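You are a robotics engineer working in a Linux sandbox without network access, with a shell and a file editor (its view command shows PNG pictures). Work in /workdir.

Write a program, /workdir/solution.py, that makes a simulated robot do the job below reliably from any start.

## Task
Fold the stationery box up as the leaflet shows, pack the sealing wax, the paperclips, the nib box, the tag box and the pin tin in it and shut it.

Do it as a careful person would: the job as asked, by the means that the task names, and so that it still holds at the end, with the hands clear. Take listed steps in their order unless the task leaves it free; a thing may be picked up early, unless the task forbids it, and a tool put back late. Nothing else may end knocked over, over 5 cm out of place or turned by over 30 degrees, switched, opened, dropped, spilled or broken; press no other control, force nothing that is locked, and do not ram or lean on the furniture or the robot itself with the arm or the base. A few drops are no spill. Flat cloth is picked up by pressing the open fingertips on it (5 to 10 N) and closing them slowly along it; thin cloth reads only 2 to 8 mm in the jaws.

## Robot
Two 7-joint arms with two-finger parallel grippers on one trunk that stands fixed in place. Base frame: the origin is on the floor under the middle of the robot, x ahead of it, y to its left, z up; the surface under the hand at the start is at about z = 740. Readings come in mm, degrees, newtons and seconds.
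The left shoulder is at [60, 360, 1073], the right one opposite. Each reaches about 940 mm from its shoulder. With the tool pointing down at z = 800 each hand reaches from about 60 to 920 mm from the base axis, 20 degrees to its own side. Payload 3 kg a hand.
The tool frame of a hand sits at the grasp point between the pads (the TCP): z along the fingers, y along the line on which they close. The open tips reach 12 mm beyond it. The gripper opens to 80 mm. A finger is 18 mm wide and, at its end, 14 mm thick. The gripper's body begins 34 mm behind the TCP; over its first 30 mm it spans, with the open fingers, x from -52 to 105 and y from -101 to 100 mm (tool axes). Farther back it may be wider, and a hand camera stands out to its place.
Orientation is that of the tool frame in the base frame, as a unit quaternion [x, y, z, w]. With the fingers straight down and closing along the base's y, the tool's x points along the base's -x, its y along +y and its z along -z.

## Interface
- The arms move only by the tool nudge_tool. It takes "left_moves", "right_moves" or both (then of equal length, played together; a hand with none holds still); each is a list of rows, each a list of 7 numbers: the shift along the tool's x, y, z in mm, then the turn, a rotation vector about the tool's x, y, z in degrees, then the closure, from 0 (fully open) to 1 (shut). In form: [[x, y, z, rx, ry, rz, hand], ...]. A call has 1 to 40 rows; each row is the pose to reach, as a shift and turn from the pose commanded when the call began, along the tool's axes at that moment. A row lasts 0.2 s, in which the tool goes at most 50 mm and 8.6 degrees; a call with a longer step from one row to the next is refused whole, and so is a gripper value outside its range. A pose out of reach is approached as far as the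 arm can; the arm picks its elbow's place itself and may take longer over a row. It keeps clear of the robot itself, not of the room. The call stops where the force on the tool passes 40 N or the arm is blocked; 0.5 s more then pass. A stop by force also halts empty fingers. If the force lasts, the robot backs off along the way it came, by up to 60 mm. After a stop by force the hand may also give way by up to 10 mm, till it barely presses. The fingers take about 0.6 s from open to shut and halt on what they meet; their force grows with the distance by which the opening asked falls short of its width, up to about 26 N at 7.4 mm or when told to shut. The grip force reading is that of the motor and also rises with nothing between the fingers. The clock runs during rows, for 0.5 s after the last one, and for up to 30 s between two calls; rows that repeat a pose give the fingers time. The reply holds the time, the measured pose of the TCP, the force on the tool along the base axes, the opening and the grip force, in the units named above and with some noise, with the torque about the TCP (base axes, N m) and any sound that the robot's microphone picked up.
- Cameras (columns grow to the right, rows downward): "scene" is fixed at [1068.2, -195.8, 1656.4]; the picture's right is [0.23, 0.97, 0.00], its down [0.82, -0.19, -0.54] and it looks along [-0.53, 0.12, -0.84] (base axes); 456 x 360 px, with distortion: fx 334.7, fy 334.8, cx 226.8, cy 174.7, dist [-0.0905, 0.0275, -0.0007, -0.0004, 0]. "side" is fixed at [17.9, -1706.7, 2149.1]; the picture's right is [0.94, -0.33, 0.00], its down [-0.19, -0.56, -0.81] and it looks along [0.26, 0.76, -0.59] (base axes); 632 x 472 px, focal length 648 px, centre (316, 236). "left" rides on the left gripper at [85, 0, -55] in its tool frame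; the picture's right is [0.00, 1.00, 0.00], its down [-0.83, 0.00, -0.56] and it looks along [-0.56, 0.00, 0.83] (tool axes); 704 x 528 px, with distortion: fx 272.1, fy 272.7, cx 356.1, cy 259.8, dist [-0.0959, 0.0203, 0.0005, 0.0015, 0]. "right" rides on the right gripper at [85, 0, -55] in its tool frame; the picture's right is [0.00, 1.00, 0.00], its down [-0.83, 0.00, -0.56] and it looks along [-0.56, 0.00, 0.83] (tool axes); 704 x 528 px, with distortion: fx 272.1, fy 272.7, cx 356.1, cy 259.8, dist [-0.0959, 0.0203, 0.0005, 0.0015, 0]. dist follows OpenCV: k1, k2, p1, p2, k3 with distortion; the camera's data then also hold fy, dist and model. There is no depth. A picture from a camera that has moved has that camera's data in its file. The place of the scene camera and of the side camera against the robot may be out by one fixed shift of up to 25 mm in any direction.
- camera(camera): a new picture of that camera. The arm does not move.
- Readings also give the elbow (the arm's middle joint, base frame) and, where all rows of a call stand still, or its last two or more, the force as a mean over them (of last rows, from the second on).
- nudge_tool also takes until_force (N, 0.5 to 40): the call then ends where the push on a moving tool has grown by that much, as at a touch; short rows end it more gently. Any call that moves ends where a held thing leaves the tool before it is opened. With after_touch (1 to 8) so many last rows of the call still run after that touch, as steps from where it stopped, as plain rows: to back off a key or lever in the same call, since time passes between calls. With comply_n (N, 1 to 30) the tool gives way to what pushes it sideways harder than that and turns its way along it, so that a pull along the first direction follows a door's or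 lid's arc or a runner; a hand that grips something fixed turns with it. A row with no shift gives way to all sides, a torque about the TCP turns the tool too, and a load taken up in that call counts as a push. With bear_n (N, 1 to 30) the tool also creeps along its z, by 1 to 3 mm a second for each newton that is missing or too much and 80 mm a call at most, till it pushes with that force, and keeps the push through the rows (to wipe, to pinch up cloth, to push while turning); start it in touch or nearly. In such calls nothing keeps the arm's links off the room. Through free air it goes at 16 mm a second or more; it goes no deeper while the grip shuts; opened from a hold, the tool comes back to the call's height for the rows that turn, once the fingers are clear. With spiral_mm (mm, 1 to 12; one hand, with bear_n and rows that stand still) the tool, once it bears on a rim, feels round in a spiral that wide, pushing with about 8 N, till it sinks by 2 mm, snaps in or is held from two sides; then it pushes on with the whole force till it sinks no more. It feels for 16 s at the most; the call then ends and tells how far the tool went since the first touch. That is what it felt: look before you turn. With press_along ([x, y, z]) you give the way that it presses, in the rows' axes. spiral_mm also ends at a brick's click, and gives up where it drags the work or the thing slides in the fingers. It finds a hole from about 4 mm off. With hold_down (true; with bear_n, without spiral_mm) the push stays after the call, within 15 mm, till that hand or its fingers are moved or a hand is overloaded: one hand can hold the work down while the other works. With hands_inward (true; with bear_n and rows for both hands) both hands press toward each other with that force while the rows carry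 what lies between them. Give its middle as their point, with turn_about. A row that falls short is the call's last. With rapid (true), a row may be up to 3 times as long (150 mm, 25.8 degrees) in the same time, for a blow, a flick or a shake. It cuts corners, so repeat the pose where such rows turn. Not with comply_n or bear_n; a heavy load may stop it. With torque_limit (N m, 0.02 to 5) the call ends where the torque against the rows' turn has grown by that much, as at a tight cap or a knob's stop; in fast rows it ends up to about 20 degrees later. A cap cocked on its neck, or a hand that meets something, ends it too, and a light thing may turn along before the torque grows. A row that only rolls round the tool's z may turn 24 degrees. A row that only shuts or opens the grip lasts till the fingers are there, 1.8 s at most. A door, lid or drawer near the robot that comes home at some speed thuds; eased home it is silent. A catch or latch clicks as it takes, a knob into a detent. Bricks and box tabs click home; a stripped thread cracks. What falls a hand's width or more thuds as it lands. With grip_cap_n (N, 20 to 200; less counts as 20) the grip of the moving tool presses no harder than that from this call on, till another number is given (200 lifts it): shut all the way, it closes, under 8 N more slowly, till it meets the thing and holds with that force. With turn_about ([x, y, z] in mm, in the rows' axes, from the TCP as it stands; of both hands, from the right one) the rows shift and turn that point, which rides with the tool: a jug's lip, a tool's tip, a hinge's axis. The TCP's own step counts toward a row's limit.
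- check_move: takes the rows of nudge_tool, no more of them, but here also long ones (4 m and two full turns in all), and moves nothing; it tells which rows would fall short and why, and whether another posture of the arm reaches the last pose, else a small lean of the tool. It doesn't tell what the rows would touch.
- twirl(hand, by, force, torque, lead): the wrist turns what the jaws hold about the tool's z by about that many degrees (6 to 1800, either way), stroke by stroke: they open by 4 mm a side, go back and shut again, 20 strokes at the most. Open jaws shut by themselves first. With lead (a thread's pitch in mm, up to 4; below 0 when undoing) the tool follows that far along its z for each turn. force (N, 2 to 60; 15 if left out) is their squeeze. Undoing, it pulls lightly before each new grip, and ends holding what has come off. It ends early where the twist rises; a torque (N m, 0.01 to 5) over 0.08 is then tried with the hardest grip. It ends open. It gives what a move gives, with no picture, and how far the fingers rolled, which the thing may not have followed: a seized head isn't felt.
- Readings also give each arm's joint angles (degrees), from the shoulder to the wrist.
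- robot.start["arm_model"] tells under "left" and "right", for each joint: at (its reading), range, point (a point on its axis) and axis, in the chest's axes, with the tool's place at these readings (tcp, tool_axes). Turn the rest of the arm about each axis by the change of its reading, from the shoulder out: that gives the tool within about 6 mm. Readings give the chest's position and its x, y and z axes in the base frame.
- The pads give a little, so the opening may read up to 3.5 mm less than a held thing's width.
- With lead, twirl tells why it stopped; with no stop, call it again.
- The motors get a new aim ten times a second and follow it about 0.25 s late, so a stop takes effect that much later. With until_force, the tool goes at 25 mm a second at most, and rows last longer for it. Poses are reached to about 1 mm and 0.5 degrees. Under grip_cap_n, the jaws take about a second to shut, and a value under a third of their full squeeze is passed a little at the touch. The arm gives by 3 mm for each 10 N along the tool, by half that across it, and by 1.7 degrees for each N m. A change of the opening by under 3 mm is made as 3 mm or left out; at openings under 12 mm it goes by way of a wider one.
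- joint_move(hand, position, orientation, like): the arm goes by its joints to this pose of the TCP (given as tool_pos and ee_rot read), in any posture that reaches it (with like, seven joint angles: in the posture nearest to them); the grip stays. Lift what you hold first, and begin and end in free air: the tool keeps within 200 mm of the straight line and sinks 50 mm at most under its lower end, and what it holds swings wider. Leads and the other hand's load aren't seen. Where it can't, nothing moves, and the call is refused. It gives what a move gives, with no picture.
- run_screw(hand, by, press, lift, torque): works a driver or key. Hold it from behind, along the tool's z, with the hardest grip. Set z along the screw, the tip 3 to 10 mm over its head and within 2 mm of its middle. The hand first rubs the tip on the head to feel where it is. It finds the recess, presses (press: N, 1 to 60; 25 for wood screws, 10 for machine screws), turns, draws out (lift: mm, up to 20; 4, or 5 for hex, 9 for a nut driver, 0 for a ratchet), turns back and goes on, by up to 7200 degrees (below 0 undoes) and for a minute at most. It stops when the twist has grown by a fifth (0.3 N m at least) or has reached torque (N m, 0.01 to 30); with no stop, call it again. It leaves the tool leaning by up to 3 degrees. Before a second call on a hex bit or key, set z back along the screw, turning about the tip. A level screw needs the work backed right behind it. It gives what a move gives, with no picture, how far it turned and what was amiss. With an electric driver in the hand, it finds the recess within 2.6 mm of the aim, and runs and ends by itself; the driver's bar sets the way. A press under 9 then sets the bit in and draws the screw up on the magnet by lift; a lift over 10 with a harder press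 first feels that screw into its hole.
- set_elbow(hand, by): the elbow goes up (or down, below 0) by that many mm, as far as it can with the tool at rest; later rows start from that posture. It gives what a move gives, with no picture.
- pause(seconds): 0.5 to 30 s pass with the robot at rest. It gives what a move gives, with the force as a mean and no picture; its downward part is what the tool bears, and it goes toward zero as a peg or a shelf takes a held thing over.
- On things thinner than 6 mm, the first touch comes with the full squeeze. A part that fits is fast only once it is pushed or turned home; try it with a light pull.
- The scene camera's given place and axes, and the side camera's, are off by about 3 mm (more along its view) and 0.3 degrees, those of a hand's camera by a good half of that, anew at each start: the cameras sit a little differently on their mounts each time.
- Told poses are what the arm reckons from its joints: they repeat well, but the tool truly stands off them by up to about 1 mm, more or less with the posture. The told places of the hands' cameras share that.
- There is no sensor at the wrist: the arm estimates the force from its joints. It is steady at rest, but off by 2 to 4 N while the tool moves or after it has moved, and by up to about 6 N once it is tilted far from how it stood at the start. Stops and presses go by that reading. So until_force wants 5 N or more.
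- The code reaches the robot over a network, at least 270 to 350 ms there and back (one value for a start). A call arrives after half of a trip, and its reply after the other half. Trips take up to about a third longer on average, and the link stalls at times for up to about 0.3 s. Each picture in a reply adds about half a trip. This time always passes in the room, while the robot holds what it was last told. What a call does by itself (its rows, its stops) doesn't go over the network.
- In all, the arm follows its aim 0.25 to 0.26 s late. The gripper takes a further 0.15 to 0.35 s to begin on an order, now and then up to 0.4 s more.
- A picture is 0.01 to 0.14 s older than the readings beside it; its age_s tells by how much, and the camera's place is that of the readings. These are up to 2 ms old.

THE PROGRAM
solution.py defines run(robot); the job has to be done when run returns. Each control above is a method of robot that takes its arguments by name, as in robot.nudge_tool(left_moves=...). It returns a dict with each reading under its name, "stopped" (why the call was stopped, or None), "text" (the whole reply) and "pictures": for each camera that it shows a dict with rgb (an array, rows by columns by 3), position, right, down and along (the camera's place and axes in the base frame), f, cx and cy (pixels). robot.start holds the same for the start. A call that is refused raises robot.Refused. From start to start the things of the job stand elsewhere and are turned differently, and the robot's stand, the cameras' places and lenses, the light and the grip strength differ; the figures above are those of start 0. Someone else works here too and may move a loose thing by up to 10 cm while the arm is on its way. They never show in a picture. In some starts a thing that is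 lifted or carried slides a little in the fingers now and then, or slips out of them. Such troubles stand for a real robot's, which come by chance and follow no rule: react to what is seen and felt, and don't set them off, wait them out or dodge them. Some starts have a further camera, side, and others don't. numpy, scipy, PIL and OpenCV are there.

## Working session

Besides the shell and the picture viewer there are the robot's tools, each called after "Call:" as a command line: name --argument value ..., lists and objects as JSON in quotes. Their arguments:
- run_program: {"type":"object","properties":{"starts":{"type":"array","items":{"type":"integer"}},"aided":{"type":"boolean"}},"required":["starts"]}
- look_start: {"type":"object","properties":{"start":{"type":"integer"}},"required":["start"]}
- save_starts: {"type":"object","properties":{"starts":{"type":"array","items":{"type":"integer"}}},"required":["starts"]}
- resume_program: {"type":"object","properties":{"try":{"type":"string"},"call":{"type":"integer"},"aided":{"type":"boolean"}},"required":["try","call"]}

Start 0 reads:
t: 0.0
left_tool_pos: [543.2, 139.0, 1021.7]
left_ee_rot: [-0.001, 1.0, -0.001, -0.001]
left_force: [0.0, 0.0, 0.0]
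left_moment: [0.0, 0.0, 0.0]
left_grip_width: 80.0
left_grip_force: 0.2
left_joint angles: [19.8, 0.4, 4.8, 125.7, 0.1, 53.9, 24.6]
left_elbow: [137.1, 325.0, 1387.9]
right_tool_pos: [529.4, -345.4, 1000.8]
right_ee_rot: [0.0, 1.0, 0.0, 0.0]
right_force: [0.0, 0.0, 0.0]
right_moment: [0.0, 0.0, 0.0]
right_grip_width: 80.0
right_grip_force: 0.1
right_joint angles: [1.5, -8.0, 0.3, 139.1, 0.1, 48.9, 1.8]
right_elbow: [97.0, -359.0, 1396.8]
chest position: [-0.0, 0.1, 1073.0]
chest axes: [[1.0, -0.0004, 0.0], [0.0004, 1.0, 0.0], [0.0, 0.0, 1.0]]
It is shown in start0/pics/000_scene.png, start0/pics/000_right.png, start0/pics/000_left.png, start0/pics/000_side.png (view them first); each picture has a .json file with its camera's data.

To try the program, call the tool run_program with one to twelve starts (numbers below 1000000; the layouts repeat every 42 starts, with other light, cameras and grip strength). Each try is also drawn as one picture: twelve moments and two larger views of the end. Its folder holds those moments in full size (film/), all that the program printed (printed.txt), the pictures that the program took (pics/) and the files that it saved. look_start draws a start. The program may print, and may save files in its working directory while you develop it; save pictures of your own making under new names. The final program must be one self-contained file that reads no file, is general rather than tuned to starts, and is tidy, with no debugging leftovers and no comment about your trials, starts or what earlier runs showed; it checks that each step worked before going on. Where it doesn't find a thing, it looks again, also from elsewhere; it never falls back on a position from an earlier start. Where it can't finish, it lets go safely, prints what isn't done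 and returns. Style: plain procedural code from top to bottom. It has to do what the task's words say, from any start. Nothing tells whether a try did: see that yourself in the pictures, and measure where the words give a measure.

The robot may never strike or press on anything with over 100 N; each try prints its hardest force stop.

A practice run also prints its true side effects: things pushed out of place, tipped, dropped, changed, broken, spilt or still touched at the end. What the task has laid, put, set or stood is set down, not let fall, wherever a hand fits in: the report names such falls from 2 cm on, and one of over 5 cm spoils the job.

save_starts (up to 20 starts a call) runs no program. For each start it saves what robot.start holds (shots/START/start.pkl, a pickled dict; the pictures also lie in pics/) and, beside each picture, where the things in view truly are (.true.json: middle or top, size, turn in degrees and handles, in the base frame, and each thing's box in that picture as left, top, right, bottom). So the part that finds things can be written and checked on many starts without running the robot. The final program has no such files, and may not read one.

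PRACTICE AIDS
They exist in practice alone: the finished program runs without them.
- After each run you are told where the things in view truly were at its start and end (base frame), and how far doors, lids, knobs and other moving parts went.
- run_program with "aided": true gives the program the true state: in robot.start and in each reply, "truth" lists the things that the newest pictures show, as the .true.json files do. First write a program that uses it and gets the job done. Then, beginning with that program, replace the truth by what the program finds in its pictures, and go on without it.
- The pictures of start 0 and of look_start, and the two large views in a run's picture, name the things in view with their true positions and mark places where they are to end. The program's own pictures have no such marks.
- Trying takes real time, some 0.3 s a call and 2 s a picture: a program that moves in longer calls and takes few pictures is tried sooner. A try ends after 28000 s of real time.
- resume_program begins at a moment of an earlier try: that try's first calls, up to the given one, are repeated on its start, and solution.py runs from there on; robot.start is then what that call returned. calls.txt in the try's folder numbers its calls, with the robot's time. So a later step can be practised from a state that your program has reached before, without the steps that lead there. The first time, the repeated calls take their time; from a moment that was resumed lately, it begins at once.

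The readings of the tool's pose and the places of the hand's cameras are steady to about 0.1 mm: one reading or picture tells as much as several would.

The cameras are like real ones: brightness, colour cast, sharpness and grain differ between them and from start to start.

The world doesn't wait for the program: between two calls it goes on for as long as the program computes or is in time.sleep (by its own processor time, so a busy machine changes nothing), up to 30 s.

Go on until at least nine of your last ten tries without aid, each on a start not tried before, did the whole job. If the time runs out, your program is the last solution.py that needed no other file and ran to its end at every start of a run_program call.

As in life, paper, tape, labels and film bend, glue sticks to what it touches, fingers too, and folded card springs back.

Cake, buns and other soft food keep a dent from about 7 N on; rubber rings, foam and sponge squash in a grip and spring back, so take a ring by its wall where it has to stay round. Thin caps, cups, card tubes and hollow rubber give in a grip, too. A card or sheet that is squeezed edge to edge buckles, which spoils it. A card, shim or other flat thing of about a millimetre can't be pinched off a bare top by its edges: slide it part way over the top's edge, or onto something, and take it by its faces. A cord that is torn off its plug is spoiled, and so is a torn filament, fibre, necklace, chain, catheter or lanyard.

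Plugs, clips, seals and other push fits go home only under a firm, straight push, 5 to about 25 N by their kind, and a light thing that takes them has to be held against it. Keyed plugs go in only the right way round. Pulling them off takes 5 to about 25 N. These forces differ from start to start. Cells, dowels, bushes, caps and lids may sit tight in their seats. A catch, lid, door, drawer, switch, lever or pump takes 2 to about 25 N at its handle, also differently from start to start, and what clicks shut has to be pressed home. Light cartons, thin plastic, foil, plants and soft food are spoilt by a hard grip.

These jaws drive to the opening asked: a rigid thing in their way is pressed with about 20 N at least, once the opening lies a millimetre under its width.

```bash
cd /workdir; ls -laR . | head -50; cat start0/pics/*.json; nproc; free -g; python3 -V
```

```text
.:
total 16
drwxr-xr-x  4 agent agent 4096 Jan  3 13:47 .
drwxr-xr-x 22 root  root  4096 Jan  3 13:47 ..
drwxr-xr-x  2 agent agent 4096 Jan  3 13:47 pics
drwxr-xr-x  3 agent agent 4096 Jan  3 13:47 start0

./pics:
total 8
drwxr-xr-x 2 agent agent 4096 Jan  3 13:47 .
drwxr-xr-x 4 agent agent 4096 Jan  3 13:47 ..

./start0:
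total 12
drwxr-xr-x 3 agent agent 4096 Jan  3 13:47 .
drwxr-xr-x 4 agent agent 4096 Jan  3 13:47 ..
drwxr-xr-x 2 agent agent 4096 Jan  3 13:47 pics

./start0/pics:
total 1804
drwxr-xr-x 2 agent agent   4096 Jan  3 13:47 .
drwxr-xr-x 3 agent agent   4096 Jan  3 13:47 ..
-rw-r--r-- 1 agent agent    272 Jan  1  1970 000_left.json
-rw-r--r-- 1 agent agent 582531 Jan  1  1970 000_left.png
-rw-r--r-- 1 agent agent    273 Jan  1  1970 000_right.json
-rw-r--r-- 1 agent agent 552754 Jan  1  1970 000_right.png
-rw-r--r-- 1 agent agent    277 Jan  1  1970 000_scene.json
-rw-r--r-- 1 agent agent 230502 Jan  1  1970 000_scene.png
-rw-r--r-- 1 agent agent    195 Jan  1  1970 000_side.json
-rw-r--r-- 1 agent agent 449980 Jan  1  1970 000_side.png
{"position": [459.3, 138.0, 1076.8], "right": [-0.001, 1.0, -0.0017], "down": [0.8279, 0.0017, 0.5608], "along": [0.5608, -0.0009, -0.8279], "f": 272.1, "cx": 356.1, "cy": 259.8, "fy": 272.7, "dist": [-0.0959, 0.0203, 0.0005, 0.0015, 0], "model": "radial", "age_s": 0.019}{"position": [443.9, -345.0, 1055.4], "right": [0.0016, 1.0, 0.0002], "down": [0.8265, -0.0015, 0.5628], "along": [0.5628, -0.0008, -0.8265], "f": 272.1, "cx": 356.1, "cy": 259.8, "fy": 272.7, "dist": [-0.0959, 0.0203, 0.0005, 0.0015, 0], "model": "radial", "age_s": 0.025}{"position": [1068.2, -195.8, 1656.4], "right": [0.2294, 0.9733, 0.0], "down": [0.8178, -0.1928, -0.5422], "along": [-0.5278, 0.1244, -0.8402], "f": 334.7, "cx": 226.8, "cy": 174.7, "fy": 334.8, "dist": [-0.0905, 0.0275, -0.0007, -0.0004, 0], "model": "radial", "age_s": 0.059}{"position": [17.9, -1706.7, 2149.1], "right": [0.9447, -0.328, 0.0], "down": [-0.1936, -0.5575, -0.8073], "along": [0.2648, 0.7627, -0.5901], "f": 648.4, "cx": 316.0, "cy": 236.0, "age_s": 0.06}2
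               total        used        free      shared  buff/cache   available
Mem:               3           0           3           0           0           3
Swap:              0           0           0
Python 3.13.15
```

View /workdir/start0/pics/000_scene.png

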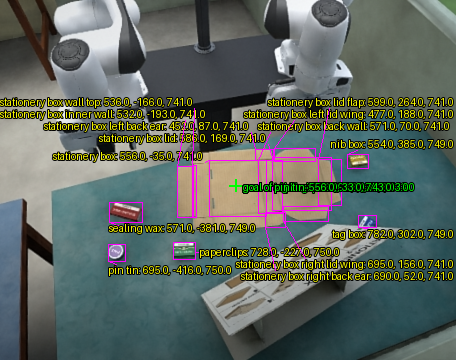

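View /workdir/start0/pics/000_right.png

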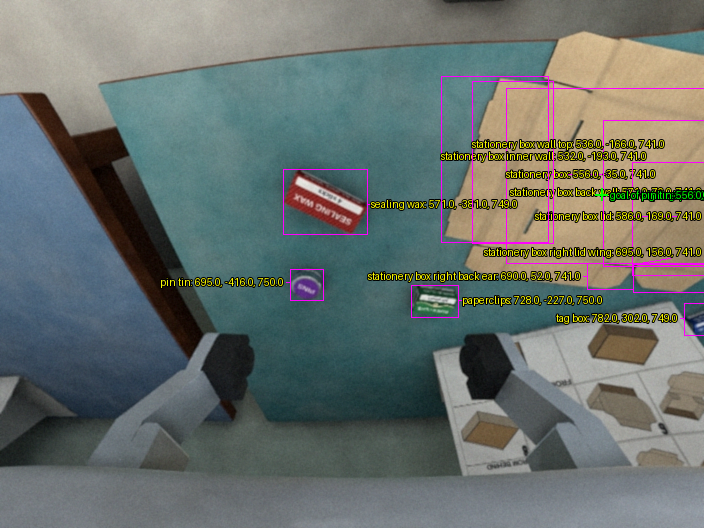

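View /workdir/start0/pics/000_left.png

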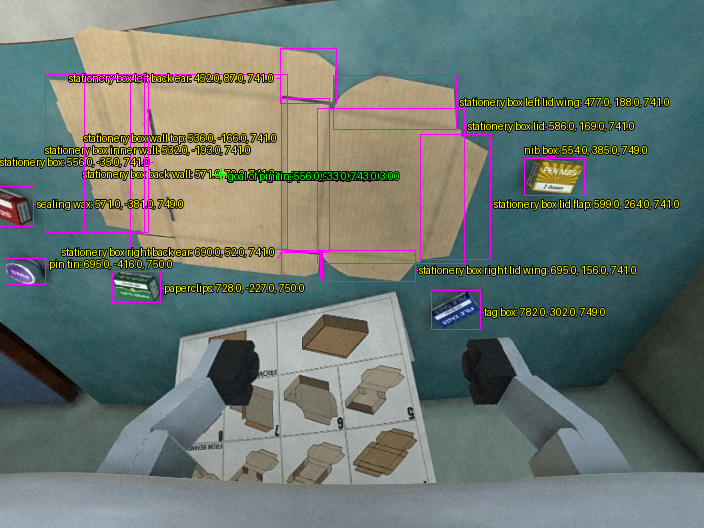

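View /workdir/start0/pics/000_side.png

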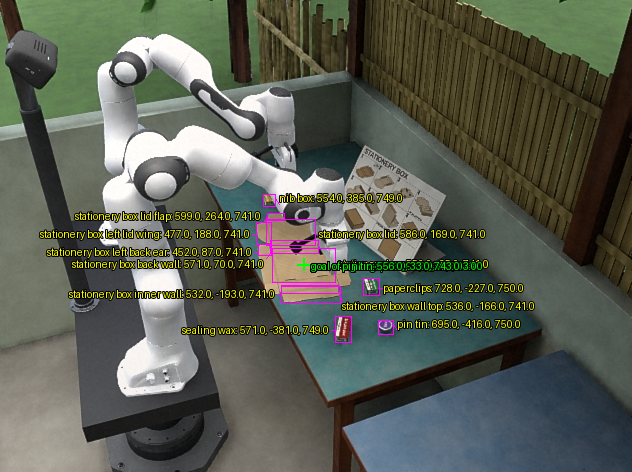

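Call:
save_starts --starts '[0,1,2,3,4,5,6,7,8,9,10,11,12,13,14,15,16,17,18,19]'

```text
shots/0: start.pkl, pics/000_scene.true.json, pics/000_right.true.json, pics/000_left.true.json, pics/000_side.true.json
shots/1: start.pkl, pics/000_scene.true.json, pics/000_right.true.json, pics/000_left.true.json, pics/000_side.true.json
shots/2: start.pkl, pics/000_scene.true.json, pics/000_right.true.json, pics/000_left.true.json, pics/000_side.true.json
shots/3: start.pkl, pics/000_scene.true.json, pics/000_right.true.json, pics/000_left.true.json, pics/000_side.true.json
shots/4: start.pkl, pics/000_scene.true.json, pics/000_right.true.json, pics/000_left.true.json, pics/000_side.true.json
shots/5: start.pkl, pics/000_scene.true.json, pics/000_right.true.json, pics/000_left.true.json, pics/000_side.true.json
shots/6: start.pkl, pics/000_scene.true.json, pics/000_right.true.json, pics/000_left.true.json, pics/000_side.true.json
shots/7: start.pkl, pics/000_scene.true.json, pics/000_right.true.json, pics/000_left.true.json, pics/000_side.true.json
shots/8: start.pkl, pics/000_scene.true.json, pics/000_right.true.json, pics/000_left.true.json, pics/000_side.true.json
shots/9: start.pkl, pics/000_scene.true.json, pics/000_right.true.json, pics/000_left.true.json, pics/000_side.true.json
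shots/10: start.pkl, pics/000_scene.true.json, pics/000_right.true.json, pics/000_left.true.json, pics/000_side.true.json
shots/11: start.pkl, pics/000_scene.true.json, pics/000_right.true.json, pics/000_left.true.json, pics/000_side.true.json
shots/12: start.pkl, pics/000_scene.true.json, pics/000_right.true.json, pics/000_left.true.json, pics/000_side.true.json
shots/13: start.pkl, pics/000_scene.true.json, pics/000_right.true.json, pics/000_left.true.json, pics/000_side.true.json
shots/14: start.pkl, pics/000_scene.true.json, pics/000_right.true.json, pics/000_left.true.json, pics/000_side.true.json
shots/15: start.pkl, pics/000_scene.true.json, pics/000_right.true.json, pics/000_left.true.json, pics/000_side.true.json
shots/16: start.pkl, pics/000_scene.true.json, pics/000_right.true.json, pics/000_left.true.json, pics/000_side.true.json
shots/17: start.pkl, pics/000_scene.true.json, pics/000_right.true.json, pics/000_left.true.json, pics/000_side.true.json
shots/18: start.pkl, pics/000_scene.true.json, pics/000_right.true.json, pics/000_left.true.json, pics/000_side.true.json
shots/19: start.pkl, pics/000_scene.true.json, pics/000_right.true.json, pics/000_left.true.json, pics/000_side.true.json
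```

Call:
save_starts --starts '[20,21,22,23,24,25,26,27,28,29,30,31,32,33,34,35,36,37,38,39]'

```text
shots/20: start.pkl, pics/000_scene.true.json, pics/000_right.true.json, pics/000_left.true.json, pics/000_side.true.json
shots/21: start.pkl, pics/000_scene.true.json, pics/000_right.true.json, pics/000_left.true.json, pics/000_side.true.json
shots/22: start.pkl, pics/000_scene.true.json, pics/000_right.true.json, pics/000_left.true.json, pics/000_side.true.json
shots/23: start.pkl, pics/000_scene.true.json, pics/000_right.true.json, pics/000_left.true.json, pics/000_side.true.json
shots/24: start.pkl, pics/000_scene.true.json, pics/000_right.true.json, pics/000_left.true.json, pics/000_side.true.json
shots/25: start.pkl, pics/000_scene.true.json, pics/000_right.true.json, pics/000_left.true.json, pics/000_side.true.json
shots/26: start.pkl, pics/000_scene.true.json, pics/000_right.true.json, pics/000_left.true.json, pics/000_side.true.json
shots/27: start.pkl, pics/000_scene.true.json, pics/000_right.true.json, pics/000_left.true.json, pics/000_side.true.json
shots/28: start.pkl, pics/000_scene.true.json, pics/000_right.true.json, pics/000_left.true.json, pics/000_side.true.json
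shots/29: start.pkl, pics/000_scene.true.json, pics/000_right.true.json, pics/000_left.true.json, pics/000_side.true.json
shots/30: start.pkl, pics/000_scene.true.json, pics/000_right.true.json, pics/000_left.true.json, pics/000_side.true.json
shots/31: start.pkl, pics/000_scene.true.json, pics/000_right.true.json, pics/000_left.true.json, pics/000_side.true.json
shots/32: start.pkl, pics/000_scene.true.json, pics/000_right.true.json, pics/000_left.true.json, pics/000_side.true.json
shots/33: start.pkl, pics/000_scene.true.json, pics/000_right.true.json, pics/000_left.true.json, pics/000_side.true.json
shots/34: start.pkl, pics/000_scene.true.json, pics/000_right.true.json, pics/000_left.true.json, pics/000_side.true.json
shots/35: start.pkl, pics/000_scene.true.json, pics/000_right.true.json, pics/000_left.true.json, pics/000_side.true.json
shots/36: start.pkl, pics/000_scene.true.json, pics/000_right.true.json, pics/000_left.true.json, pics/000_side.true.json
shots/37: start.pkl, pics/000_scene.true.json, pics/000_right.true.json, pics/000_left.true.json, pics/000_side.true.json
shots/38: start.pkl, pics/000_scene.true.json, pics/000_right.true.json, pics/000_left.true.json, pics/000_side.true.json
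shots/39: start.pkl, pics/000_scene.true.json, pics/000_right.true.json, pics/000_left.true.json, pics/000_side.true.json
```

```bash
cd /workdir; ls shots/0 shots/0/pics; cat shots/0/pics/000_scene.true.json; echo; python3 -c "
import pickle
d=pickle.load(open('shots/0/start.pkl','rb'))
for k,v in d.items():
    if k=='pictures':
        for c,p in v.items(): print(c,{a:(b.shape if a=='rgb' else b) for a,b in p.items()})
    else: print(k,':',v)
"
```

```text
shots/0:
pics
start.pkl

shots/0/pics:
000_left.json
000_left.png
000_left.true.json
000_right.json
000_right.png
000_right.true.json
000_scene.json
000_scene.png
000_scene.true.json
000_side.json
000_side.png
000_side.true.json
{"time_s": 0.0, "things": [{"name": "stationery box", "centre": [556.0, -35.0, 741.0], "size": [193.0, 163.0, 3.0], "yaw": -8.0, "tilt": 0, "foot_top_z": [740.0, 743.0], "box": [209, 160, 266, 216]}, {"name": "sealing wax", "centre": [571.0, -381.0, 749.0], "size": [90.0, 40.0, 18.0], "yaw": -118.0, "tilt": 0, "foot_top_z": [740.0, 758.0], "box": [109, 202, 142, 222]}, {"name": "stationery box inside", "top": [556.0, -33.0, 743.0], "size": [166.0, 126.0], "yaw": -8.0}, {"name": "paperclips", "centre": [728.0, -227.0, 750.0], "size": [60.0, 40.0, 20.0], "yaw": -100.0, "tilt": 0, "foot_top_z": [740.0, 760.0], "box": [173, 242, 195, 259]}, {"name": "nib box", "centre": [554.0, 385.0, 749.0], "size": [55.0, 36.0, 18.0], "yaw": 87.0, "tilt": 0, "foot_top_z": [740.0, 758.0], "box": [347, 154, 368, 168]}, {"name": "tag box", "centre": [782.0, 302.0, 749.0], "size": [70.0, 38.0, 18.0], "yaw": -51.0, "tilt": 0, "foot_top_z": [740.0, 758.0], "box": [358, 215, 376, 227]}, {"name": "pin tin", "centre": [695.0, -416.0, 750.0], "size": [44.0, 44.0, 20.0], "yaw": -120.0, "tilt": 0, "foot_top_z": [740.0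, 760.0], "box": [108, 244, 125, 261]}, {"name": "stationery box lid", "centre": [586.0, 169.0, 741.0], "moves": "turns", "axis": [0.99, -0.15, 0.0], "pivot": [574.0, 94.0, 741.0], "now": 0.0, "shut_open": [90.0, 0.0], "box": [272, 157, 331, 210]}, {"name": "stationery box back wall", "centre": [571.0, 70.0, 741.0], "moves": "turns", "axis": [0.99, -0.15, 0.0], "pivot": [567.0, 46.0, 741.0], "now": -0.0, "shut_open": [90.0, 0.0], "box": [258, 160, 282, 213]}, {"name": "stationery box left lid wing", "centre": [477.0, 188.0, 741.0], "handles": [[465.0, 201.0, 741.0]], "moves": "turns", "axis": [0.15, 0.99, 0.0], "pivot": [494.0, 183.0, 741.0], "now": 0.0, "shut_open": [90.0, 0.0], "box": [274, 148, 315, 161]}, {"name": "stationery box left back ear", "centre": [452.0, 87.0, 741.0], "handles": [[464.0, 106.0, 741.0]], "moves": "turns", "axis": [0.99, -0.15, 0.0], "pivot": [447.0, 60.0, 741.0], "now": 0.0, "shut_open": [90.0, 0.0], "box": [255, 149, 273, 160]}, {"name": "stationery box inner wall", "centre": [532.0, -193.0, 741.0], "handles": [[530.0, -209.0, 741.0]], "moves": "turns", "axis": [-0.99, 0.15, 0.0], "pivot": [536.0, -170.0, 741.0], "now": 0.0, "shut_open": [90.0, 0.0], "box": [177, 166, 193, 217]}, {"name": "stationery box lid flap", "centre": [599.0, 264.0, 741.0], "handles": [[601.0, 277.0, 741.0]], "moves": "turns", "axis": [0.99, -0.15, 0.0], "pivot": [597.0, 245.0, 741.0], "now": 0.0, "shut_open": [90.0, 0.0], "box": [318, 159, 341, 205]}, {"name": "stationery box wall top", "centre": [536.0, -166.0, 741.0], "moves": "turns", "axis": [-0.99, 0.15, 0.0], "pivot": [537.0, -163.0, 741.0], "now": -0.0, "shut_open": [90.0, 0.0], "box": [192, 165, 196, 217]}, {"name": "stationery box right lid wing", "centre": [695.0, 156.0, 741.0], "handles": [[710.0, 165.0, 741.0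]], "moves": "turns", "axis": [-0.15, -0.99, 0.0], "pivot": [677.0, 156.0, 741.0], "now": 0.0, "shut_open": [90.0, 0.0], "box": [283, 206, 328, 221]}, {"name": "stationery box right back ear", "centre": [690.0, 52.0, 741.0], "handles": [[689.0, 73.0, 741.0]], "moves": "turns", "axis": [0.99, -0.15, 0.0], "pivot": [687.0, 25.0, 741.0], "now": 0.0, "shut_open": [90.0, 0.0], "box": [265, 212, 285, 227]}]}
stopped : None
text : t: 0.0
left_tool_pos: [543.2, 139.0, 1021.7]
left_ee_rot: [-0.001, 1.0, -0.001, -0.001]
left_force: [0.0, 0.0, 0.0]
left_moment: [0.0, 0.0, 0.0]
left_grip_width: 80.0
left_grip_force: 0.2
left_joint angles: [19.8, 0.4, 4.8, 125.7, 0.1, 53.9, 24.6]
left_elbow: [137.1, 325.0, 1387.9]
right_tool_pos: [529.4, -345.4, 1000.8]
right_ee_rot: [0.0, 1.0, 0.0, 0.0]
right_force: [0.0, 0.0, 0.0]
right_moment: [0.0, 0.0, 0.0]
right_grip_width: 80.0
right_grip_force: 0.1
right_joint angles: [1.5, -8.0, 0.3, 139.1, 0.1, 48.9, 1.8]
right_elbow: [97.0, -359.0, 1396.8]
chest position: [-0.0, 0.1, 1073.0]
chest axes: [[1.0, -0.0004, 0.0], [0.0004, 1.0, 0.0], [0.0, 0.0, 1.0]]
t : 0.0
left_tool_pos : [543.2, 139.0, 1021.7]
left_ee_rot : [-0.001, 1.0, -0.001, -0.001]
left_force : [0.0, 0.0, 0.0]
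left_moment : [0.0, 0.0, 0.0]
left_grip_width : 80.0
left_grip_force : 0.2
left_joint angles : [19.8, 0.4, 4.8, 125.7, 0.1, 53.9, 24.6]
left_elbow : [137.1, 325.0, 1387.9]
right_tool_pos : [529.4, -345.4, 1000.8]
right_ee_rot : [0.0, 1.0, 0.0, 0.0]
right_force : [0.0, 0.0, 0.0]
right_moment : [0.0, 0.0, 0.0]
right_grip_width : 80.0
right_grip_force : 0.1
right_joint angles : [1.5, -8.0, 0.3, 139.1, 0.1, 48.9, 1.8]
right_elbow : [97.0, -359.0, 1396.8]
chest position : [-0.0, 0.1, 1073.0]
chest axes : [[1.0, -0.0004, 0.0], [0.0004, 1.0, 0.0], [0.0, 0.0, 1.0]]
scene {'position': array([1068.2, -195.8, 1656.4]), 'right': array([0.2294, 0.9733, 0.    ]), 'down': array([ 0.8178, -0.1928, -0.5422]), 'along': array([-0.5278,  0.1244, -0.8402]), 'f': 334.7, 'cx': 226.8, 'cy': 174.7, 'fy': 334.8, 'dist': array([-0.0905,  0.0275, -0.0007, -0.0004,  0.    ]), 'model': 'radial', 'age_s': 0.059, 'rgb': (360, 456, 3)}
right {'position': array([ 443.9, -345. , 1055.4]), 'right': array([1.6e-03, 1.0e+00, 2.0e-04]), 'down': array([ 0.8265, -0.0015,  0.5628]), 'along': array([ 5.628e-01, -8.000e-04, -8.265e-01]), 'f': 272.1, 'cx': 356.1, 'cy': 259.8, 'fy': 272.7, 'dist': array([-0.0959,  0.0203,  0.0005,  0.0015,  0.    ]), 'model': 'radial', 'age_s': 0.025, 'rgb': (528, 704, 3)}
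left {'position': array([ 459.3,  138. , 1076.8]), 'right': array([-0.001 ,  1.    , -0.0017]), 'down': array([0.8279, 0.0017, 0.5608]), 'along': array([ 0.5608, -0.0009, -0.8279]), 'f': 272.1, 'cx': 356.1, 'cy': 259.8, 'fy': 272.7, 'dist': array([-0.0959,  0.0203,  0.0005,  0.0015,  0.    ]), 'model': 'radial', 'age_s': 0.019, 'rgb': (528, 704, 3)}
side {'position': array([   17.9, -1706.7,  2149.1]), 'right': array([ 0.9447, -0.328 ,  0.    ]), 'down': array([-0.1936, -0.5575, -0.8073]), 'along': array([ 0.2648,  0.7627, -0.5901]), 'f': 648.4, 'cx': 316.0, 'cy': 236.0, 'age_s': 0.06, 'rgb': (472, 632, 3)}
arm_model : {'left': {'at': [19.77, 0.38, 4.77, 125.73, 0.1, 53.93, 24.6], 'range': [[-164.0, 164.0], [-99.0, 99.0], [-164.0, 164.0], [6.0, 174.0], [-164.0, 164.0], [-33.0, 179.0], [-209.0, 119.0]], 'point': [[60.0, 360.0, 0.0], [60.0, 360.0, 0.0], [62.0, 359.3, 316.0], [137.0, 325.0, 315.4], [463.4, 175.9, 155.7], [463.4, 175.9, 155.7], [543.3, 139.3, 48.7]], 'axis': [[0.0, 0.0, -1.0], [0.3383, 0.941, 0.0], [-0.0063, 0.0023, -1.0], [0.4153, 0.9097, -0.0006], [-0.7347, 0.3358, 0.5894], [0.4143, 0.9101, -0.002], [0.0016, 0.0015, 1.0]], 'slides': [False, False, False, False, False, False, False], 'tcp': [543.2, 139.1, -51.3], 'tool_axes': [[-1.0, -0.0021, 0.0016], [-0.0021, 1.0, -0.0015], [-0.0016, -0.0015, -1.0]]}, 'right': {'at': [1.46, -8.03, 0.35, 139.06, 0.06, 48.93, 1.78], 'range': [[-164.0, 164.0], [-99.0, 99.0], [-164.0, 164.0], [6.0, 174.0], [-164.0, 164.0], [-33.0, 179.0], [-209.0, 119.0]], 'point': [[60.0, -360.0, 0.0], [60.0, -360.0, 0.0], [15.9, -361.1, 312.9], [97.5, -358.5, 324.4], [441.2, -347.9, 134.6], [441.2, -347.9, 134.6], [529.2, -345.2, 27.7]], 'axis': [[0.0, 0.0, 1.0], [-0.0254, 0.9997, 0.0], [-0.1396, -0.0036, 0.9902], [-0.0315, 0.9995, -0.0009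], [0.754, 0.0232, -0.6564], [-0.0307, 0.9995, 0.0], [0.0007, 0.0, -1.0]], 'slides': [False, False, False, False, False, False, False], 'tcp': [529.3, -345.2, -72.3], 'tool_axes': [[-1.0, 0.0003, -0.0007], [0.0003, 1.0, 0.0], [0.0007, 0.0, -1.0]]}}
```

Call:
save_starts --starts '[40,41,42,43,44,45]'

```text
shots/40: start.pkl, pics/000_scene.true.json, pics/000_right.true.json, pics/000_left.true.json, pics/000_side.true.json
shots/41: start.pkl, pics/000_scene.true.json, pics/000_right.true.json, pics/000_left.true.json, pics/000_side.true.json
shots/42: start.pkl, pics/000_scene.true.json, pics/000_right.true.json, pics/000_left.true.json, pics/000_side.true.json
shots/43: start.pkl, pics/000_scene.true.json, pics/000_right.true.json, pics/000_left.true.json, pics/000_side.true.json
shots/44: start.pkl, pics/000_scene.true.json, pics/000_right.true.json, pics/000_left.true.json, pics/000_side.true.json
shots/45: start.pkl, pics/000_scene.true.json, pics/000_right.true.json, pics/000_left.true.json, pics/000_side.true.json
```

```bash
cd /workdir; cat > summ.py <<'E'
import json,glob,pickle,numpy as np
for s in range(46):
    T={}
    for f in glob.glob(f'shots/{s}/pics/*.true.json'):
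        for t in json.load(open(f))['things']: T[t['name']]=t
    d=pickle.load(open(f'shots/{s}/start.pkl','rb'))
    b=T['stationery box']
    print(s,b['centre'],b['size'],b['yaw'],T['stationery box inside']['size'],'|',' '.join(f"{n[:3]}({T[n]['centre'][0]:.0f},{T[n]['centre'][1]:.0f},{T[n]['yaw']:.0f})" if n in T else n+'?' for n in ['sealing wax','paperclips','nib box','tag box','pin tin']),len(T),len(d['pictures']))
    if s<4:
        print('   ',[T[n]['size'] for n in ['sealing wax','paperclips','nib box','tag box','pin tin']], list(T))
E
python3 summ.py
```

```text
0 [556.0, -35.0, 741.0] [193.0, 163.0, 3.0] -8.0 [166.0, 126.0] | sea(571,-381,-118) pap(728,-227,-100) nib(554,385,87) tag(782,302,-51) pin(695,-416,-120) 16 4
    [[90.0, 40.0, 18.0], [60.0, 40.0, 20.0], [55.0, 36.0, 18.0], [70.0, 38.0, 18.0], [44.0, 44.0, 20.0]] ['stationery box', 'sealing wax', 'stationery box inside', 'paperclips', 'nib box', 'tag box', 'pin tin', 'stationery box lid', 'stationery box back wall', 'stationery box left lid wing', 'stationery box left back ear', 'stationery box inner wall', 'stationery box lid flap', 'stationery box wall top', 'stationery box right lid wing', 'stationery box right back ear']
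1 [680.0, 249.0, 741.0] [193.0, 163.0, 3.0] 123.0 [166.0, 126.0] | sea(653,-180,-36) pap(541,-265,150) nib(599,535,-177) tag(812,535,-45) pin(738,-334,60) 16 4
    [[90.0, 40.0, 18.0], [60.0, 40.0, 20.0], [55.0, 36.0, 18.0], [70.0, 38.0, 18.0], [44.0, 44.0, 20.0]] ['stationery box', 'sealing wax', 'stationery box inside', 'paperclips', 'nib box', 'tag box', 'pin tin', 'stationery box right side', 'stationery box right back ear', 'stationery box right front ear', 'stationery box back wall', 'stationery box left lid wing', 'stationery box right lid wing', 'stationery box front wall', 'stationery box wall top', 'stationery box lid']
2 [592.0, 225.0, 741.0] [193.0, 163.0, 3.0] 150.0 [166.0, 126.0] | sea(477,-208,-53) pap(641,-162,13) nib(470,564,7) tag(613,489,-143) pin(534,-334,-13) 16 4
    [[90.0, 40.0, 18.0], [60.0, 40.0, 20.0], [55.0, 36.0, 18.0], [70.0, 38.0, 18.0], [44.0, 44.0, 20.0]] ['stationery box', 'sealing wax', 'stationery box inside', 'paperclips', 'nib box', 'tag box', 'pin tin', 'stationery box right front ear', 'stationery box inner wall', 'stationery box right side', 'stationery box wall top', 'stationery box front wall', 'stationery box lid flap', 'stationery box lid', 'stationery box right lid wing', 'stationery box right back ear']
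3 [676.0, 169.0, 741.0] [193.0, 163.0, 3.0] 29.0 [166.0, 126.0] | sea(701,-332,177) pap(773,-80,-127) nib(646,643,86) tag(772,431,-64) pin(783,-214,59) 16 4
    [[90.0, 40.0, 18.0], [60.0, 40.0, 20.0], [55.0, 36.0, 18.0], [70.0, 38.0, 18.0], [44.0, 44.0, 20.0]] ['stationery box', 'sealing wax', 'stationery box inside', 'paperclips', 'nib box', 'tag box', 'pin tin', 'stationery box left lid wing', 'stationery box lid flap', 'stationery box lid', 'stationery box left back ear', 'stationery box back wall', 'stationery box right lid wing', 'stationery box left front ear', 'stationery box left side', 'stationery box right back ear']
4 [555.0, -100.0, 741.0] [193.0, 163.0, 3.0] -10.0 [166.0, 126.0] | sea(614,-404,78) pap(508,-334,-104) nib(540,356,-110) tag(705,324,107) pin(679,-314,120) 16 4
5 [574.0, 23.0, 741.0] [193.0, 163.0, 3.0] 18.0 [166.0, 126.0] | sea(609,-234,-37) pap(748,-189,-106) nib(440,445,111) tag(634,399,85) pin(488,-332,-88) 16 4
6 [654.0, 146.0, 741.0] [193.0, 163.0, 3.0] -159.0 [166.0, 126.0] | sea(588,-294,-66) pap(820,-366,-163) nib(656,498,-22) tag(718,400,35) pin(682,-270,119) 16 4
7 [711.0, 138.0, 741.0] [193.0, 163.0, 3.0] -6.0 [166.0, 126.0] | sea(811,-219,-163) pap(651,-172,-55) nib(541,619,-79) tag(550,499,140) pin(819,-110,-7) 14 4
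8 [644.0, 79.0, 741.0] [193.0, 163.0, 3.0] 4.0 [166.0, 126.0] | sea(705,-262,-74) pap(606,-188,-55) nib(560,553,-146) tag(607,480,13) pin(484,-167,159) 16 4
9 [551.0, 229.0, 741.0] [193.0, 163.0, 3.0] -171.0 [166.0, 126.0] | sea(571,-232,-125) pap(680,-238,82) nib(429,444,149) tag(650,506,38) pin(663,-354,159) 16 4
10 [576.0, 35.0, 741.0] [193.0, 163.0, 3.0] -10.0 [166.0, 126.0] | sea(648,-473,-16) pap(671,-295,-76) nib(550,429,77) tag(752,432,-151) pin(546,-209,-67) 16 4
11 [593.0, 110.0, 741.0] [193.0, 163.0, 3.0] -176.0 [166.0, 126.0] | sea(515,-329,-157) pap(788,-395,52) nib(614,436,82) tag(709,383,21) pin(635,-430,154) 16 4
12 [602.0, -35.0, 741.0] [193.0, 163.0, 3.0] 25.0 [166.0, 126.0] | sea(653,-352,-84) pap(451,-242,-28) nib(741,333,-87) tag(657,363,70) pin(465,-340,112) 16 4
13 [659.0, 28.0, 741.0] [193.0, 163.0, 3.0] -4.0 [166.0, 126.0] | sea(700,-226,-168) pap(834,-266,176) nib(481,452,74) tag(618,551,-173) pin(568,-220,139) 16 4
14 [596.0, -14.0, 741.0] [193.0, 163.0, 3.0] -178.0 [166.0, 126.0] | sea(487,-389,134) pap(796,-356,74) nib(538,353,-68) tag(675,236,-122) pin(720,-482,-126) 16 4
15 [580.0, -117.0, 741.0] [193.0, 163.0, 3.0] -29.0 [166.0, 126.0] | sea(554,-418,-172) pap(705,-311,-70) nib(637,257,-5) tag(746,338,-128) pin(446,-322,-169) 16 4
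16 [671.0, 15.0, 741.0] [193.0, 163.0, 3.0] 34.0 [166.0, 126.0] | sea(604,-257,-28) pap(765,-216,-136) nib(553,460,-23) tag(812,426,121) pin(573,-407,-109) 16 4
17 [621.0, -53.0, 741.0] [193.0, 163.0, 3.0] 26.0 [166.0, 126.0] | sea(476,-335,62) pap(602,-412,-144) nib(565,348,90) tag(663,312,4) pin(729,-320,-115) 16 4
18 [619.0, 37.0, 741.0] [193.0, 163.0, 3.0] 3.0 [166.0, 126.0] | sea(617,-224,-154) pap(648,-340,-80) nib(524,446,13) tag(733,451,-102) pin(735,-327,68) 16 4
19 [538.0, 103.0, 741.0] [193.0, 163.0, 3.0] -148.0 [166.0, 126.0] | sea(459,-236,155) pap(653,-477,-116) nib(564,382,-99) tag(438,386,-154) pin(454,-364,80) 16 4
20 [588.0, 119.0, 741.0] [193.0, 163.0, 3.0] -8.0 [166.0, 126.0] | sea(558,-202,161) pap(617,-339,-11) nib(595,571,131) tag(511,514,69) pin(504,-121,-39) 16 4
21 [689.0, -12.0, 741.0] [193.0, 163.0, 3.0] 15.0 [166.0, 126.0] | sea(527,-239,146) pap(719,-330,23) nib(784,446,112) tag(537,356,-26) pin(583,-374,-87) 16 4
22 [700.0, -35.0, 741.0] [193.0, 163.0, 3.0] -12.0 [166.0, 126.0] | sea(564,-255,148) pap(721,-416,-105) nib(564,213,-131) tag(637,330,-32) pin(539,-340,-161) 16 4
23 [579.0, 39.0, 741.0] [193.0, 163.0, 3.0] 52.0 [166.0, 126.0] | sea(591,-209,-142) pap(744,-204,159) nib(425,371,-15) tag(655,451,-156) pin(784,-289,-58) 16 4
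24 [620.0, 1.0, 741.0] [193.0, 163.0, 3.0] 14.0 [166.0, 126.0] | sea(431,-139,83) pap(617,-250,-91) nib(501,370,124) tag(483,559,3) pin(478,-370,47) 16 4
25 [541.0, 148.0, 741.0] [193.0, 163.0, 3.0] 5.0 [166.0, 126.0] | sea(625,-132,-56) pap(703,-286,-117) nib(446,524,113) tag(540,549,-67) pin(515,-235,-106) 16 4
26 [674.0, 42.0, 741.0] [193.0, 163.0, 3.0] -5.0 [166.0, 126.0] | sea(663,-258,-89) pap(754,-212,-29) nib(570,459,-138) tag(668,434,-179) pin(736,-329,133) 16 4
27 [626.0, 100.0, 741.0] [193.0, 163.0, 3.0] 15.0 [166.0, 126.0] | sea(694,-182,-9) pap(813,-211,41) nib(529,474,44) tag(802,449,-159) pin(640,-337,-80) 16 4
28 [597.0, 123.0, 741.0] [193.0, 163.0, 3.0] 45.0 [166.0, 126.0] | sea(731,-171,-132) pap(817,-26,73) nib(521,522,109) tag(625,570,-93) pin(554,-112,-149) 16 4
29 [607.0, -90.0, 741.0] [193.0, 163.0, 3.0] -9.0 [166.0, 126.0] | sea(749,-362,68) pap(524,-328,24) nib(508,362,179) tag(503,266,155) pin(504,-442,-170) 16 4
30 [569.0, 106.0, 741.0] [193.0, 163.0, 3.0] 18.0 [166.0, 126.0] | sea(495,-160,6) pap(566,-281,-11) nib(465,479,-156) tag(684,481,27) pin(634,-162,-89) 16 4
31 [651.0, 188.0, 741.0] [193.0, 163.0, 3.0] 17.0 [166.0, 126.0] | sea(679,-73,-175) pap(658,-276,-33) nib(526,644,95) tag(806,616,-107) pin(707,-153,166) 16 4
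32 [593.0, -21.0, 741.0] [193.0, 163.0, 3.0] -16.0 [166.0, 126.0] | sea(520,-308,-33) pap(687,-290,142) nib(743,420,-63) tag(535,356,-18) pin(591,-417,0) 16 4
33 [603.0, -66.0, 741.0] [193.0, 163.0, 3.0] 19.0 [166.0, 126.0] | sea(758,-380,-82) pap(649,-345,-101) nib(727,255,-147) tag(549,380,-8) pin(539,-301,-167) 16 4
34 [582.0, 119.0, 741.0] [193.0, 163.0, 3.0] -162.0 [166.0, 126.0] | sea(471,-265,-161) pap(501,-375,-168) nib(478,353,-118) tag(581,370,-1) pin(632,-363,156) 16 4
35 [543.0, 69.0, 741.0] [193.0, 163.0, 3.0] 15.0 [166.0, 126.0] | sea(586,-227,-172) pap(473,-306,79) nib(682,392,21) tag(442,454,-63) pin(719,-206,129) 16 4
36 [628.0, 87.0, 741.0] [193.0, 163.0, 3.0] 17.0 [166.0, 126.0] | sea(809,-276,35) pap(656,-273,-35) nib(689,454,179) tag(619,567,-111) pin(654,-164,-153) 16 4
37 [561.0, -123.0, 741.0] [193.0, 163.0, 3.0] -26.0 [166.0, 126.0] | sea(688,-367,177) pap(410,-337,-85) nib(494,419,42) tag(557,291,175) pin(471,-436,-160) 16 4
38 [559.0, 320.0, 741.0] [193.0, 163.0, 3.0] 170.0 [166.0, 126.0] | sea(617,-61,21) pap(460,-64,-83) nib(658,584,-90) tag(456,565,-29) pin(483,-297,-143) 16 4
39 [581.0, 169.0, 741.0] [193.0, 163.0, 3.0] 20.0 [166.0, 126.0] | sea(563,-107,-8) pap(676,-124,32) nib(565,621,-13) tag(669,546,162) pin(571,-193,-45) 16 4
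40 [678.0, -5.0, 741.0] [193.0, 163.0, 3.0] 33.0 [166.0, 126.0] | sea(658,-252,104) pap(755,-265,157) nib(626,412,-143) tag(717,535,-70) pin(898,-131,-55) 16 4
41 [609.0, 133.0, 741.0] [193.0, 163.0, 3.0] 33.0 [166.0, 126.0] | sea(605,-113,175) pap(722,-248,-2) nib(733,405,-106) tag(572,518,-72) pin(579,-299,105) 16 4
42 [556.0, -34.0, 741.0] [193.0, 163.0, 3.0] -8.0 [166.0, 126.0] | sea(571,-381,-118) pap(728,-227,-100) nib(554,385,87) tag(782,302,-51) pin(695,-415,-120) 16 4
43 [680.0, 249.0, 741.0] [193.0, 163.0, 3.0] 123.0 [166.0, 126.0] | sea(653,-181,-36) pap(540,-266,150) nib(599,535,-177) tag(812,535,-45) pin(738,-335,60) 16 4
44 [592.0, 225.0, 741.0] [193.0, 163.0, 3.0] 150.0 [166.0, 126.0] | sea(477,-208,-53) pap(641,-162,13) nib(470,564,7) tag(613,489,-143) pin(534,-334,-13) 16 4
45 [676.0, 169.0, 741.0] [193.0, 163.0, 3.0] 29.0 [166.0, 126.0] | sea(701,-332,177) pap(773,-80,-127) nib(646,643,86) tag(772,431,-64) pin(783,-214,59) 16 4
```

```bash
cd /workdir; cat > mont.py <<'E'
import pickle,numpy as np,cv2,sys
ims=[]
for s in range(42):
    d=pickle.load(open(f'shots/{s}/start.pkl','rb'))
    im=d['pictures']['scene']['rgb'][:,:,::-1].copy()
    print(s,im.shape,d['pictures']['left']['rgb'].shape,np.round(d['pictures']['scene']['position']),d['left_tool_pos'],d['right_tool_pos'],d['chest position'],list(d['pictures']))
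    im=cv2.resize(im,(456,360))
    cv2.putText(im,str(s),(5,25),0,0.9,(0,255,255),2)
    ims.append(im)
while len(ims)%12: ims.append(np.zeros_like(ims[0]))
for k in range(len(ims)//12):
    g=ims[k*12:k*12+12]
    cv2.imwrite(f'pics/m{k}.png',np.vstack([np.hstack(g[i*4:i*4+4]) for i in range(3)]))
E
python3 mont.py
```

```text
0 (360, 456, 3) (528, 704, 3) [1068. -196. 1656.] [543.2, 139.0, 1021.7] [529.4, -345.4, 1000.8] [-0.0, 0.1, 1073.0] ['scene', 'right', 'left', 'side']
1 (360, 456, 3) (528, 704, 3) [ 665.  835. 1604.] [584.4, 350.5, 1050.0] [565.8, -169.7, 1021.8] [-0.0, 0.2, 1072.9] ['scene', 'right', 'left', 'side']
2 (360, 456, 3) (528, 704, 3) [ 471. -587. 1580.] [534.0, 434.7, 1009.2] [406.7, -55.2, 1067.5] [0.3, -0.1, 1073.0] ['scene', 'right', 'left', 'side']
3 (360, 456, 3) (528, 704, 3) [ 988. -299. 1706.] [455.7, 339.5, 999.5] [548.4, -158.1, 1049.3] [-0.1, 0.0, 1072.9] ['scene', 'right', 'left', 'side']
4 (360, 456, 3) (528, 704, 3) [  31. -606. 1449.] [609.6, 189.1, 1006.9] [578.6, -288.7, 1045.3] [0.1, 0.0, 1073.1] ['scene', 'right', 'left', 'side']
5 (360, 456, 3) (528, 704, 3) [ 119.  786. 1362.] [493.4, 231.9, 1001.4] [554.5, -249.6, 1028.6] [0.2, -0.2, 1072.9] ['scene', 'right', 'left', 'side']
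6 (360, 456, 3) (528, 704, 3) [ 139. 1035. 1588.] [616.6, 295.5, 983.2] [549.2, -232.7, 993.6] [-0.1, 0.0, 1073.1] ['scene', 'right', 'left', 'side']
7 (360, 456, 3) (528, 704, 3) [-280.  941. 1614.] [492.1, 320.1, 1023.8] [414.8, -584.6, 1070.0] [-0.0, -0.1, 1072.8] ['scene', 'right', 'left', 'side']
8 (360, 456, 3) (528, 704, 3) [ 543.  856. 1508.] [448.1, 318.2, 988.3] [665.7, -119.1, 1025.5] [0.0, 0.0, 1072.9] ['scene', 'right', 'left', 'side']
9 (360, 456, 3) (528, 704, 3) [1056. -408. 1575.] [518.8, 390.2, 1044.8] [479.7, -71.9, 1028.4] [-0.1, 0.1, 1073.0] ['scene', 'right', 'left', 'side']
10 (360, 456, 3) (528, 704, 3) [1068.  455. 1671.] [595.0, 284.1, 1040.7] [543.9, -250.8, 1004.7] [0.0, -0.1, 1073.1] ['scene', 'right', 'left', 'side']
11 (360, 456, 3) (528, 704, 3) [ 819.  773. 1472.] [598.8, 272.0, 994.9] [587.0, -306.8, 1010.8] [0.1, -0.0, 1073.0] ['scene', 'right', 'left', 'side']
12 (360, 456, 3) (528, 704, 3) [ 413.  678. 1450.] [578.8, 189.8, 1025.1] [498.8, -213.2, 1011.3] [0.1, -0.0, 1072.9] ['scene', 'right', 'left', 'side']
13 (360, 456, 3) (528, 704, 3) [1192.  -28. 1596.] [590.4, 246.2, 979.5] [574.2, -148.9, 997.9] [-0.1, -0.1, 1073.0] ['scene', 'right', 'left', 'side']
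14 (360, 456, 3) (528, 704, 3) [ 602. -764. 1600.] [639.4, 128.0, 979.0] [438.0, -321.6, 1005.2] [0.2, -0.1, 1072.8] ['scene', 'right', 'left', 'side']
15 (360, 456, 3) (528, 704, 3) [ 351.  732. 1357.] [549.4, 181.0, 1073.3] [604.1, -346.3, 982.2] [-0.1, 0.1, 1073.1] ['scene', 'right', 'left', 'side']
16 (360, 456, 3) (528, 704, 3) [  242. -1229.  2046.] [564.7, 295.7, 1034.1] [621.9, -299.2, 1048.6] [-0.0, -0.0, 1073.2] ['scene', 'right', 'left', 'side']
17 (360, 456, 3) (528, 704, 3) [ 268. -728. 1366.] [601.7, 211.8, 981.3] [632.3, -280.7, 1066.3] [-0.0, 0.2, 1072.9] ['scene', 'right', 'left', 'side']
18 (360, 456, 3) (528, 704, 3) [  68.  672. 1432.] [486.9, 174.7, 1078.8] [471.4, -238.4, 1045.3] [0.1, 0.1, 1073.0] ['scene', 'right', 'left', 'side']
19 (360, 456, 3) (528, 704, 3) [ -23. -615. 1410.] [623.0, 270.4, 973.9] [503.2, -232.3, 1071.0] [0.0, -0.1, 1073.1] ['scene', 'right', 'left', 'side']
20 (360, 456, 3) (528, 704, 3) [  39. 1521. 1766.] [514.7, 324.6, 1034.1] [583.8, -121.9, 1061.8] [0.1, 0.1, 1072.9] ['scene', 'right', 'left', 'side']
21 (360, 456, 3) (528, 704, 3) [  96.  604. 1490.] [518.7, 171.1, 1042.6] [624.3, -245.3, 1048.1] [0.1, 0.0, 1073.0] ['scene', 'right', 'left', 'side']
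22 (360, 456, 3) (528, 704, 3) [1121.  193. 1586.] [578.1, 219.4, 1027.2] [638.8, -283.5, 1016.9] [0.1, -0.1, 1073.1] ['scene', 'right', 'left', 'side']
23 (360, 456, 3) (528, 704, 3) [ 403. -663. 1469.] [621.0, 251.6, 1071.9] [530.1, -137.3, 1078.4] [0.1, -0.0, 1073.0] ['scene', 'right', 'left', 'side']
24 (360, 456, 3) (528, 704, 3) [ 996. -502. 1605.] [532.7, 270.6, 1064.0] [642.5, -171.8, 1070.5] [-0.0, 0.1, 1073.1] ['scene', 'right', 'left', 'side']
25 (360, 456, 3) (528, 704, 3) [ 166. 1163. 1604.] [536.7, 420.8, 983.2] [658.1, -125.1, 977.0] [-0.0, 0.1, 1073.0] ['scene', 'right', 'left', 'side']
26 (360, 456, 3) (528, 704, 3) [ 201.  598. 1487.] [566.0, 225.3, 1004.3] [517.6, -249.1, 1039.6] [0.0, 0.1, 1073.0] ['scene', 'right', 'left', 'side']
27 (360, 456, 3) (528, 704, 3) [ 200.  751. 1409.] [484.1, 206.4, 990.0] [666.2, -188.7, 1000.2] [-0.0, 0.2, 1073.0] ['scene', 'right', 'left', 'side']
28 (360, 456, 3) (528, 704, 3) [  76. 1070. 1703.] [532.1, 318.0, 1019.2] [423.7, -569.2, 1014.5] [-0.1, -0.0, 1073.0] ['scene', 'right', 'left', 'side']
29 (360, 456, 3) (528, 704, 3) [1208. -396. 1576.] [621.4, 180.9, 992.3] [551.9, -324.3, 1052.6] [-0.1, -0.0, 1073.0] ['scene', 'right', 'left', 'side']
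30 (360, 456, 3) (528, 704, 3) [ 933.  574. 1608.] [511.5, 294.0, 1011.5] [542.4, -188.2, 1027.7] [-0.1, -0.2, 1073.1] ['scene', 'right', 'left', 'side']
31 (360, 456, 3) (528, 704, 3) [ 668. 1106. 1447.] [526.6, 437.9, 985.6] [406.9, -53.6, 1072.4] [-0.0, -0.1, 1073.0] ['scene', 'right', 'left', 'side']
32 (360, 456, 3) (528, 704, 3) [ 327.  741. 1446.] [600.8, 198.5, 980.5] [553.0, -259.6, 1061.4] [-0.0, 0.1, 1073.2] ['scene', 'right', 'left', 'side']
33 (360, 456, 3) (528, 704, 3) [1039.  259. 1638.] [526.8, 133.2, 1044.2] [517.0, -248.9, 1033.1] [0.1, -0.1, 1073.0] ['scene', 'right', 'left', 'side']
34 (360, 456, 3) (528, 704, 3) [ 316. -768. 1375.] [513.8, 244.4, 1006.4] [569.9, -198.9, 995.0] [-0.0, -0.2, 1073.0] ['scene', 'right', 'left', 'side']
35 (360, 456, 3) (528, 704, 3) [1096.  730. 1782.] [490.7, 289.4, 979.0] [618.0, -220.8, 975.6] [0.2, -0.1, 1072.9] ['scene', 'right', 'left', 'side']
36 (360, 456, 3) (528, 704, 3) [ 388. -950. 1518.] [513.7, 335.1, 1008.6] [637.9, -259.4, 1066.9] [-0.0, -0.1, 1073.0] ['scene', 'right', 'left', 'side']
37 (360, 456, 3) (528, 704, 3) [ 950.  419. 1703.] [554.2, 162.8, 1023.4] [530.0, -371.7, 1059.6] [-0.0, 0.2, 1073.1] ['scene', 'right', 'left', 'side']
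38 (360, 456, 3) (528, 704, 3) [-188. 1242. 2018.] [414.2, 334.7, 1079.1] [526.2, 17.0, 1074.1] [0.0, -0.1, 1073.0] ['scene', 'right', 'left', 'side']
39 (360, 456, 3) (528, 704, 3) [ 353. -529. 1416.] [415.0, 360.2, 1026.2] [407.4, -54.3, 1064.9] [0.3, 0.2, 1073.0] ['scene', 'right', 'left', 'side']
40 (360, 456, 3) (528, 704, 3) [ 916.  826. 1462.] [577.5, 266.5, 1001.6] [567.0, -234.1, 1020.8] [-0.0, 0.2, 1072.9] ['scene', 'right', 'left', 'side']
41 (360, 456, 3) (528, 704, 3) [ 952. -416. 1654.] [558.3, 299.4, 1054.2] [573.9, -136.1, 1025.4] [0.0, 0.1, 1073.1] ['scene', 'right', 'left', 'side']
```

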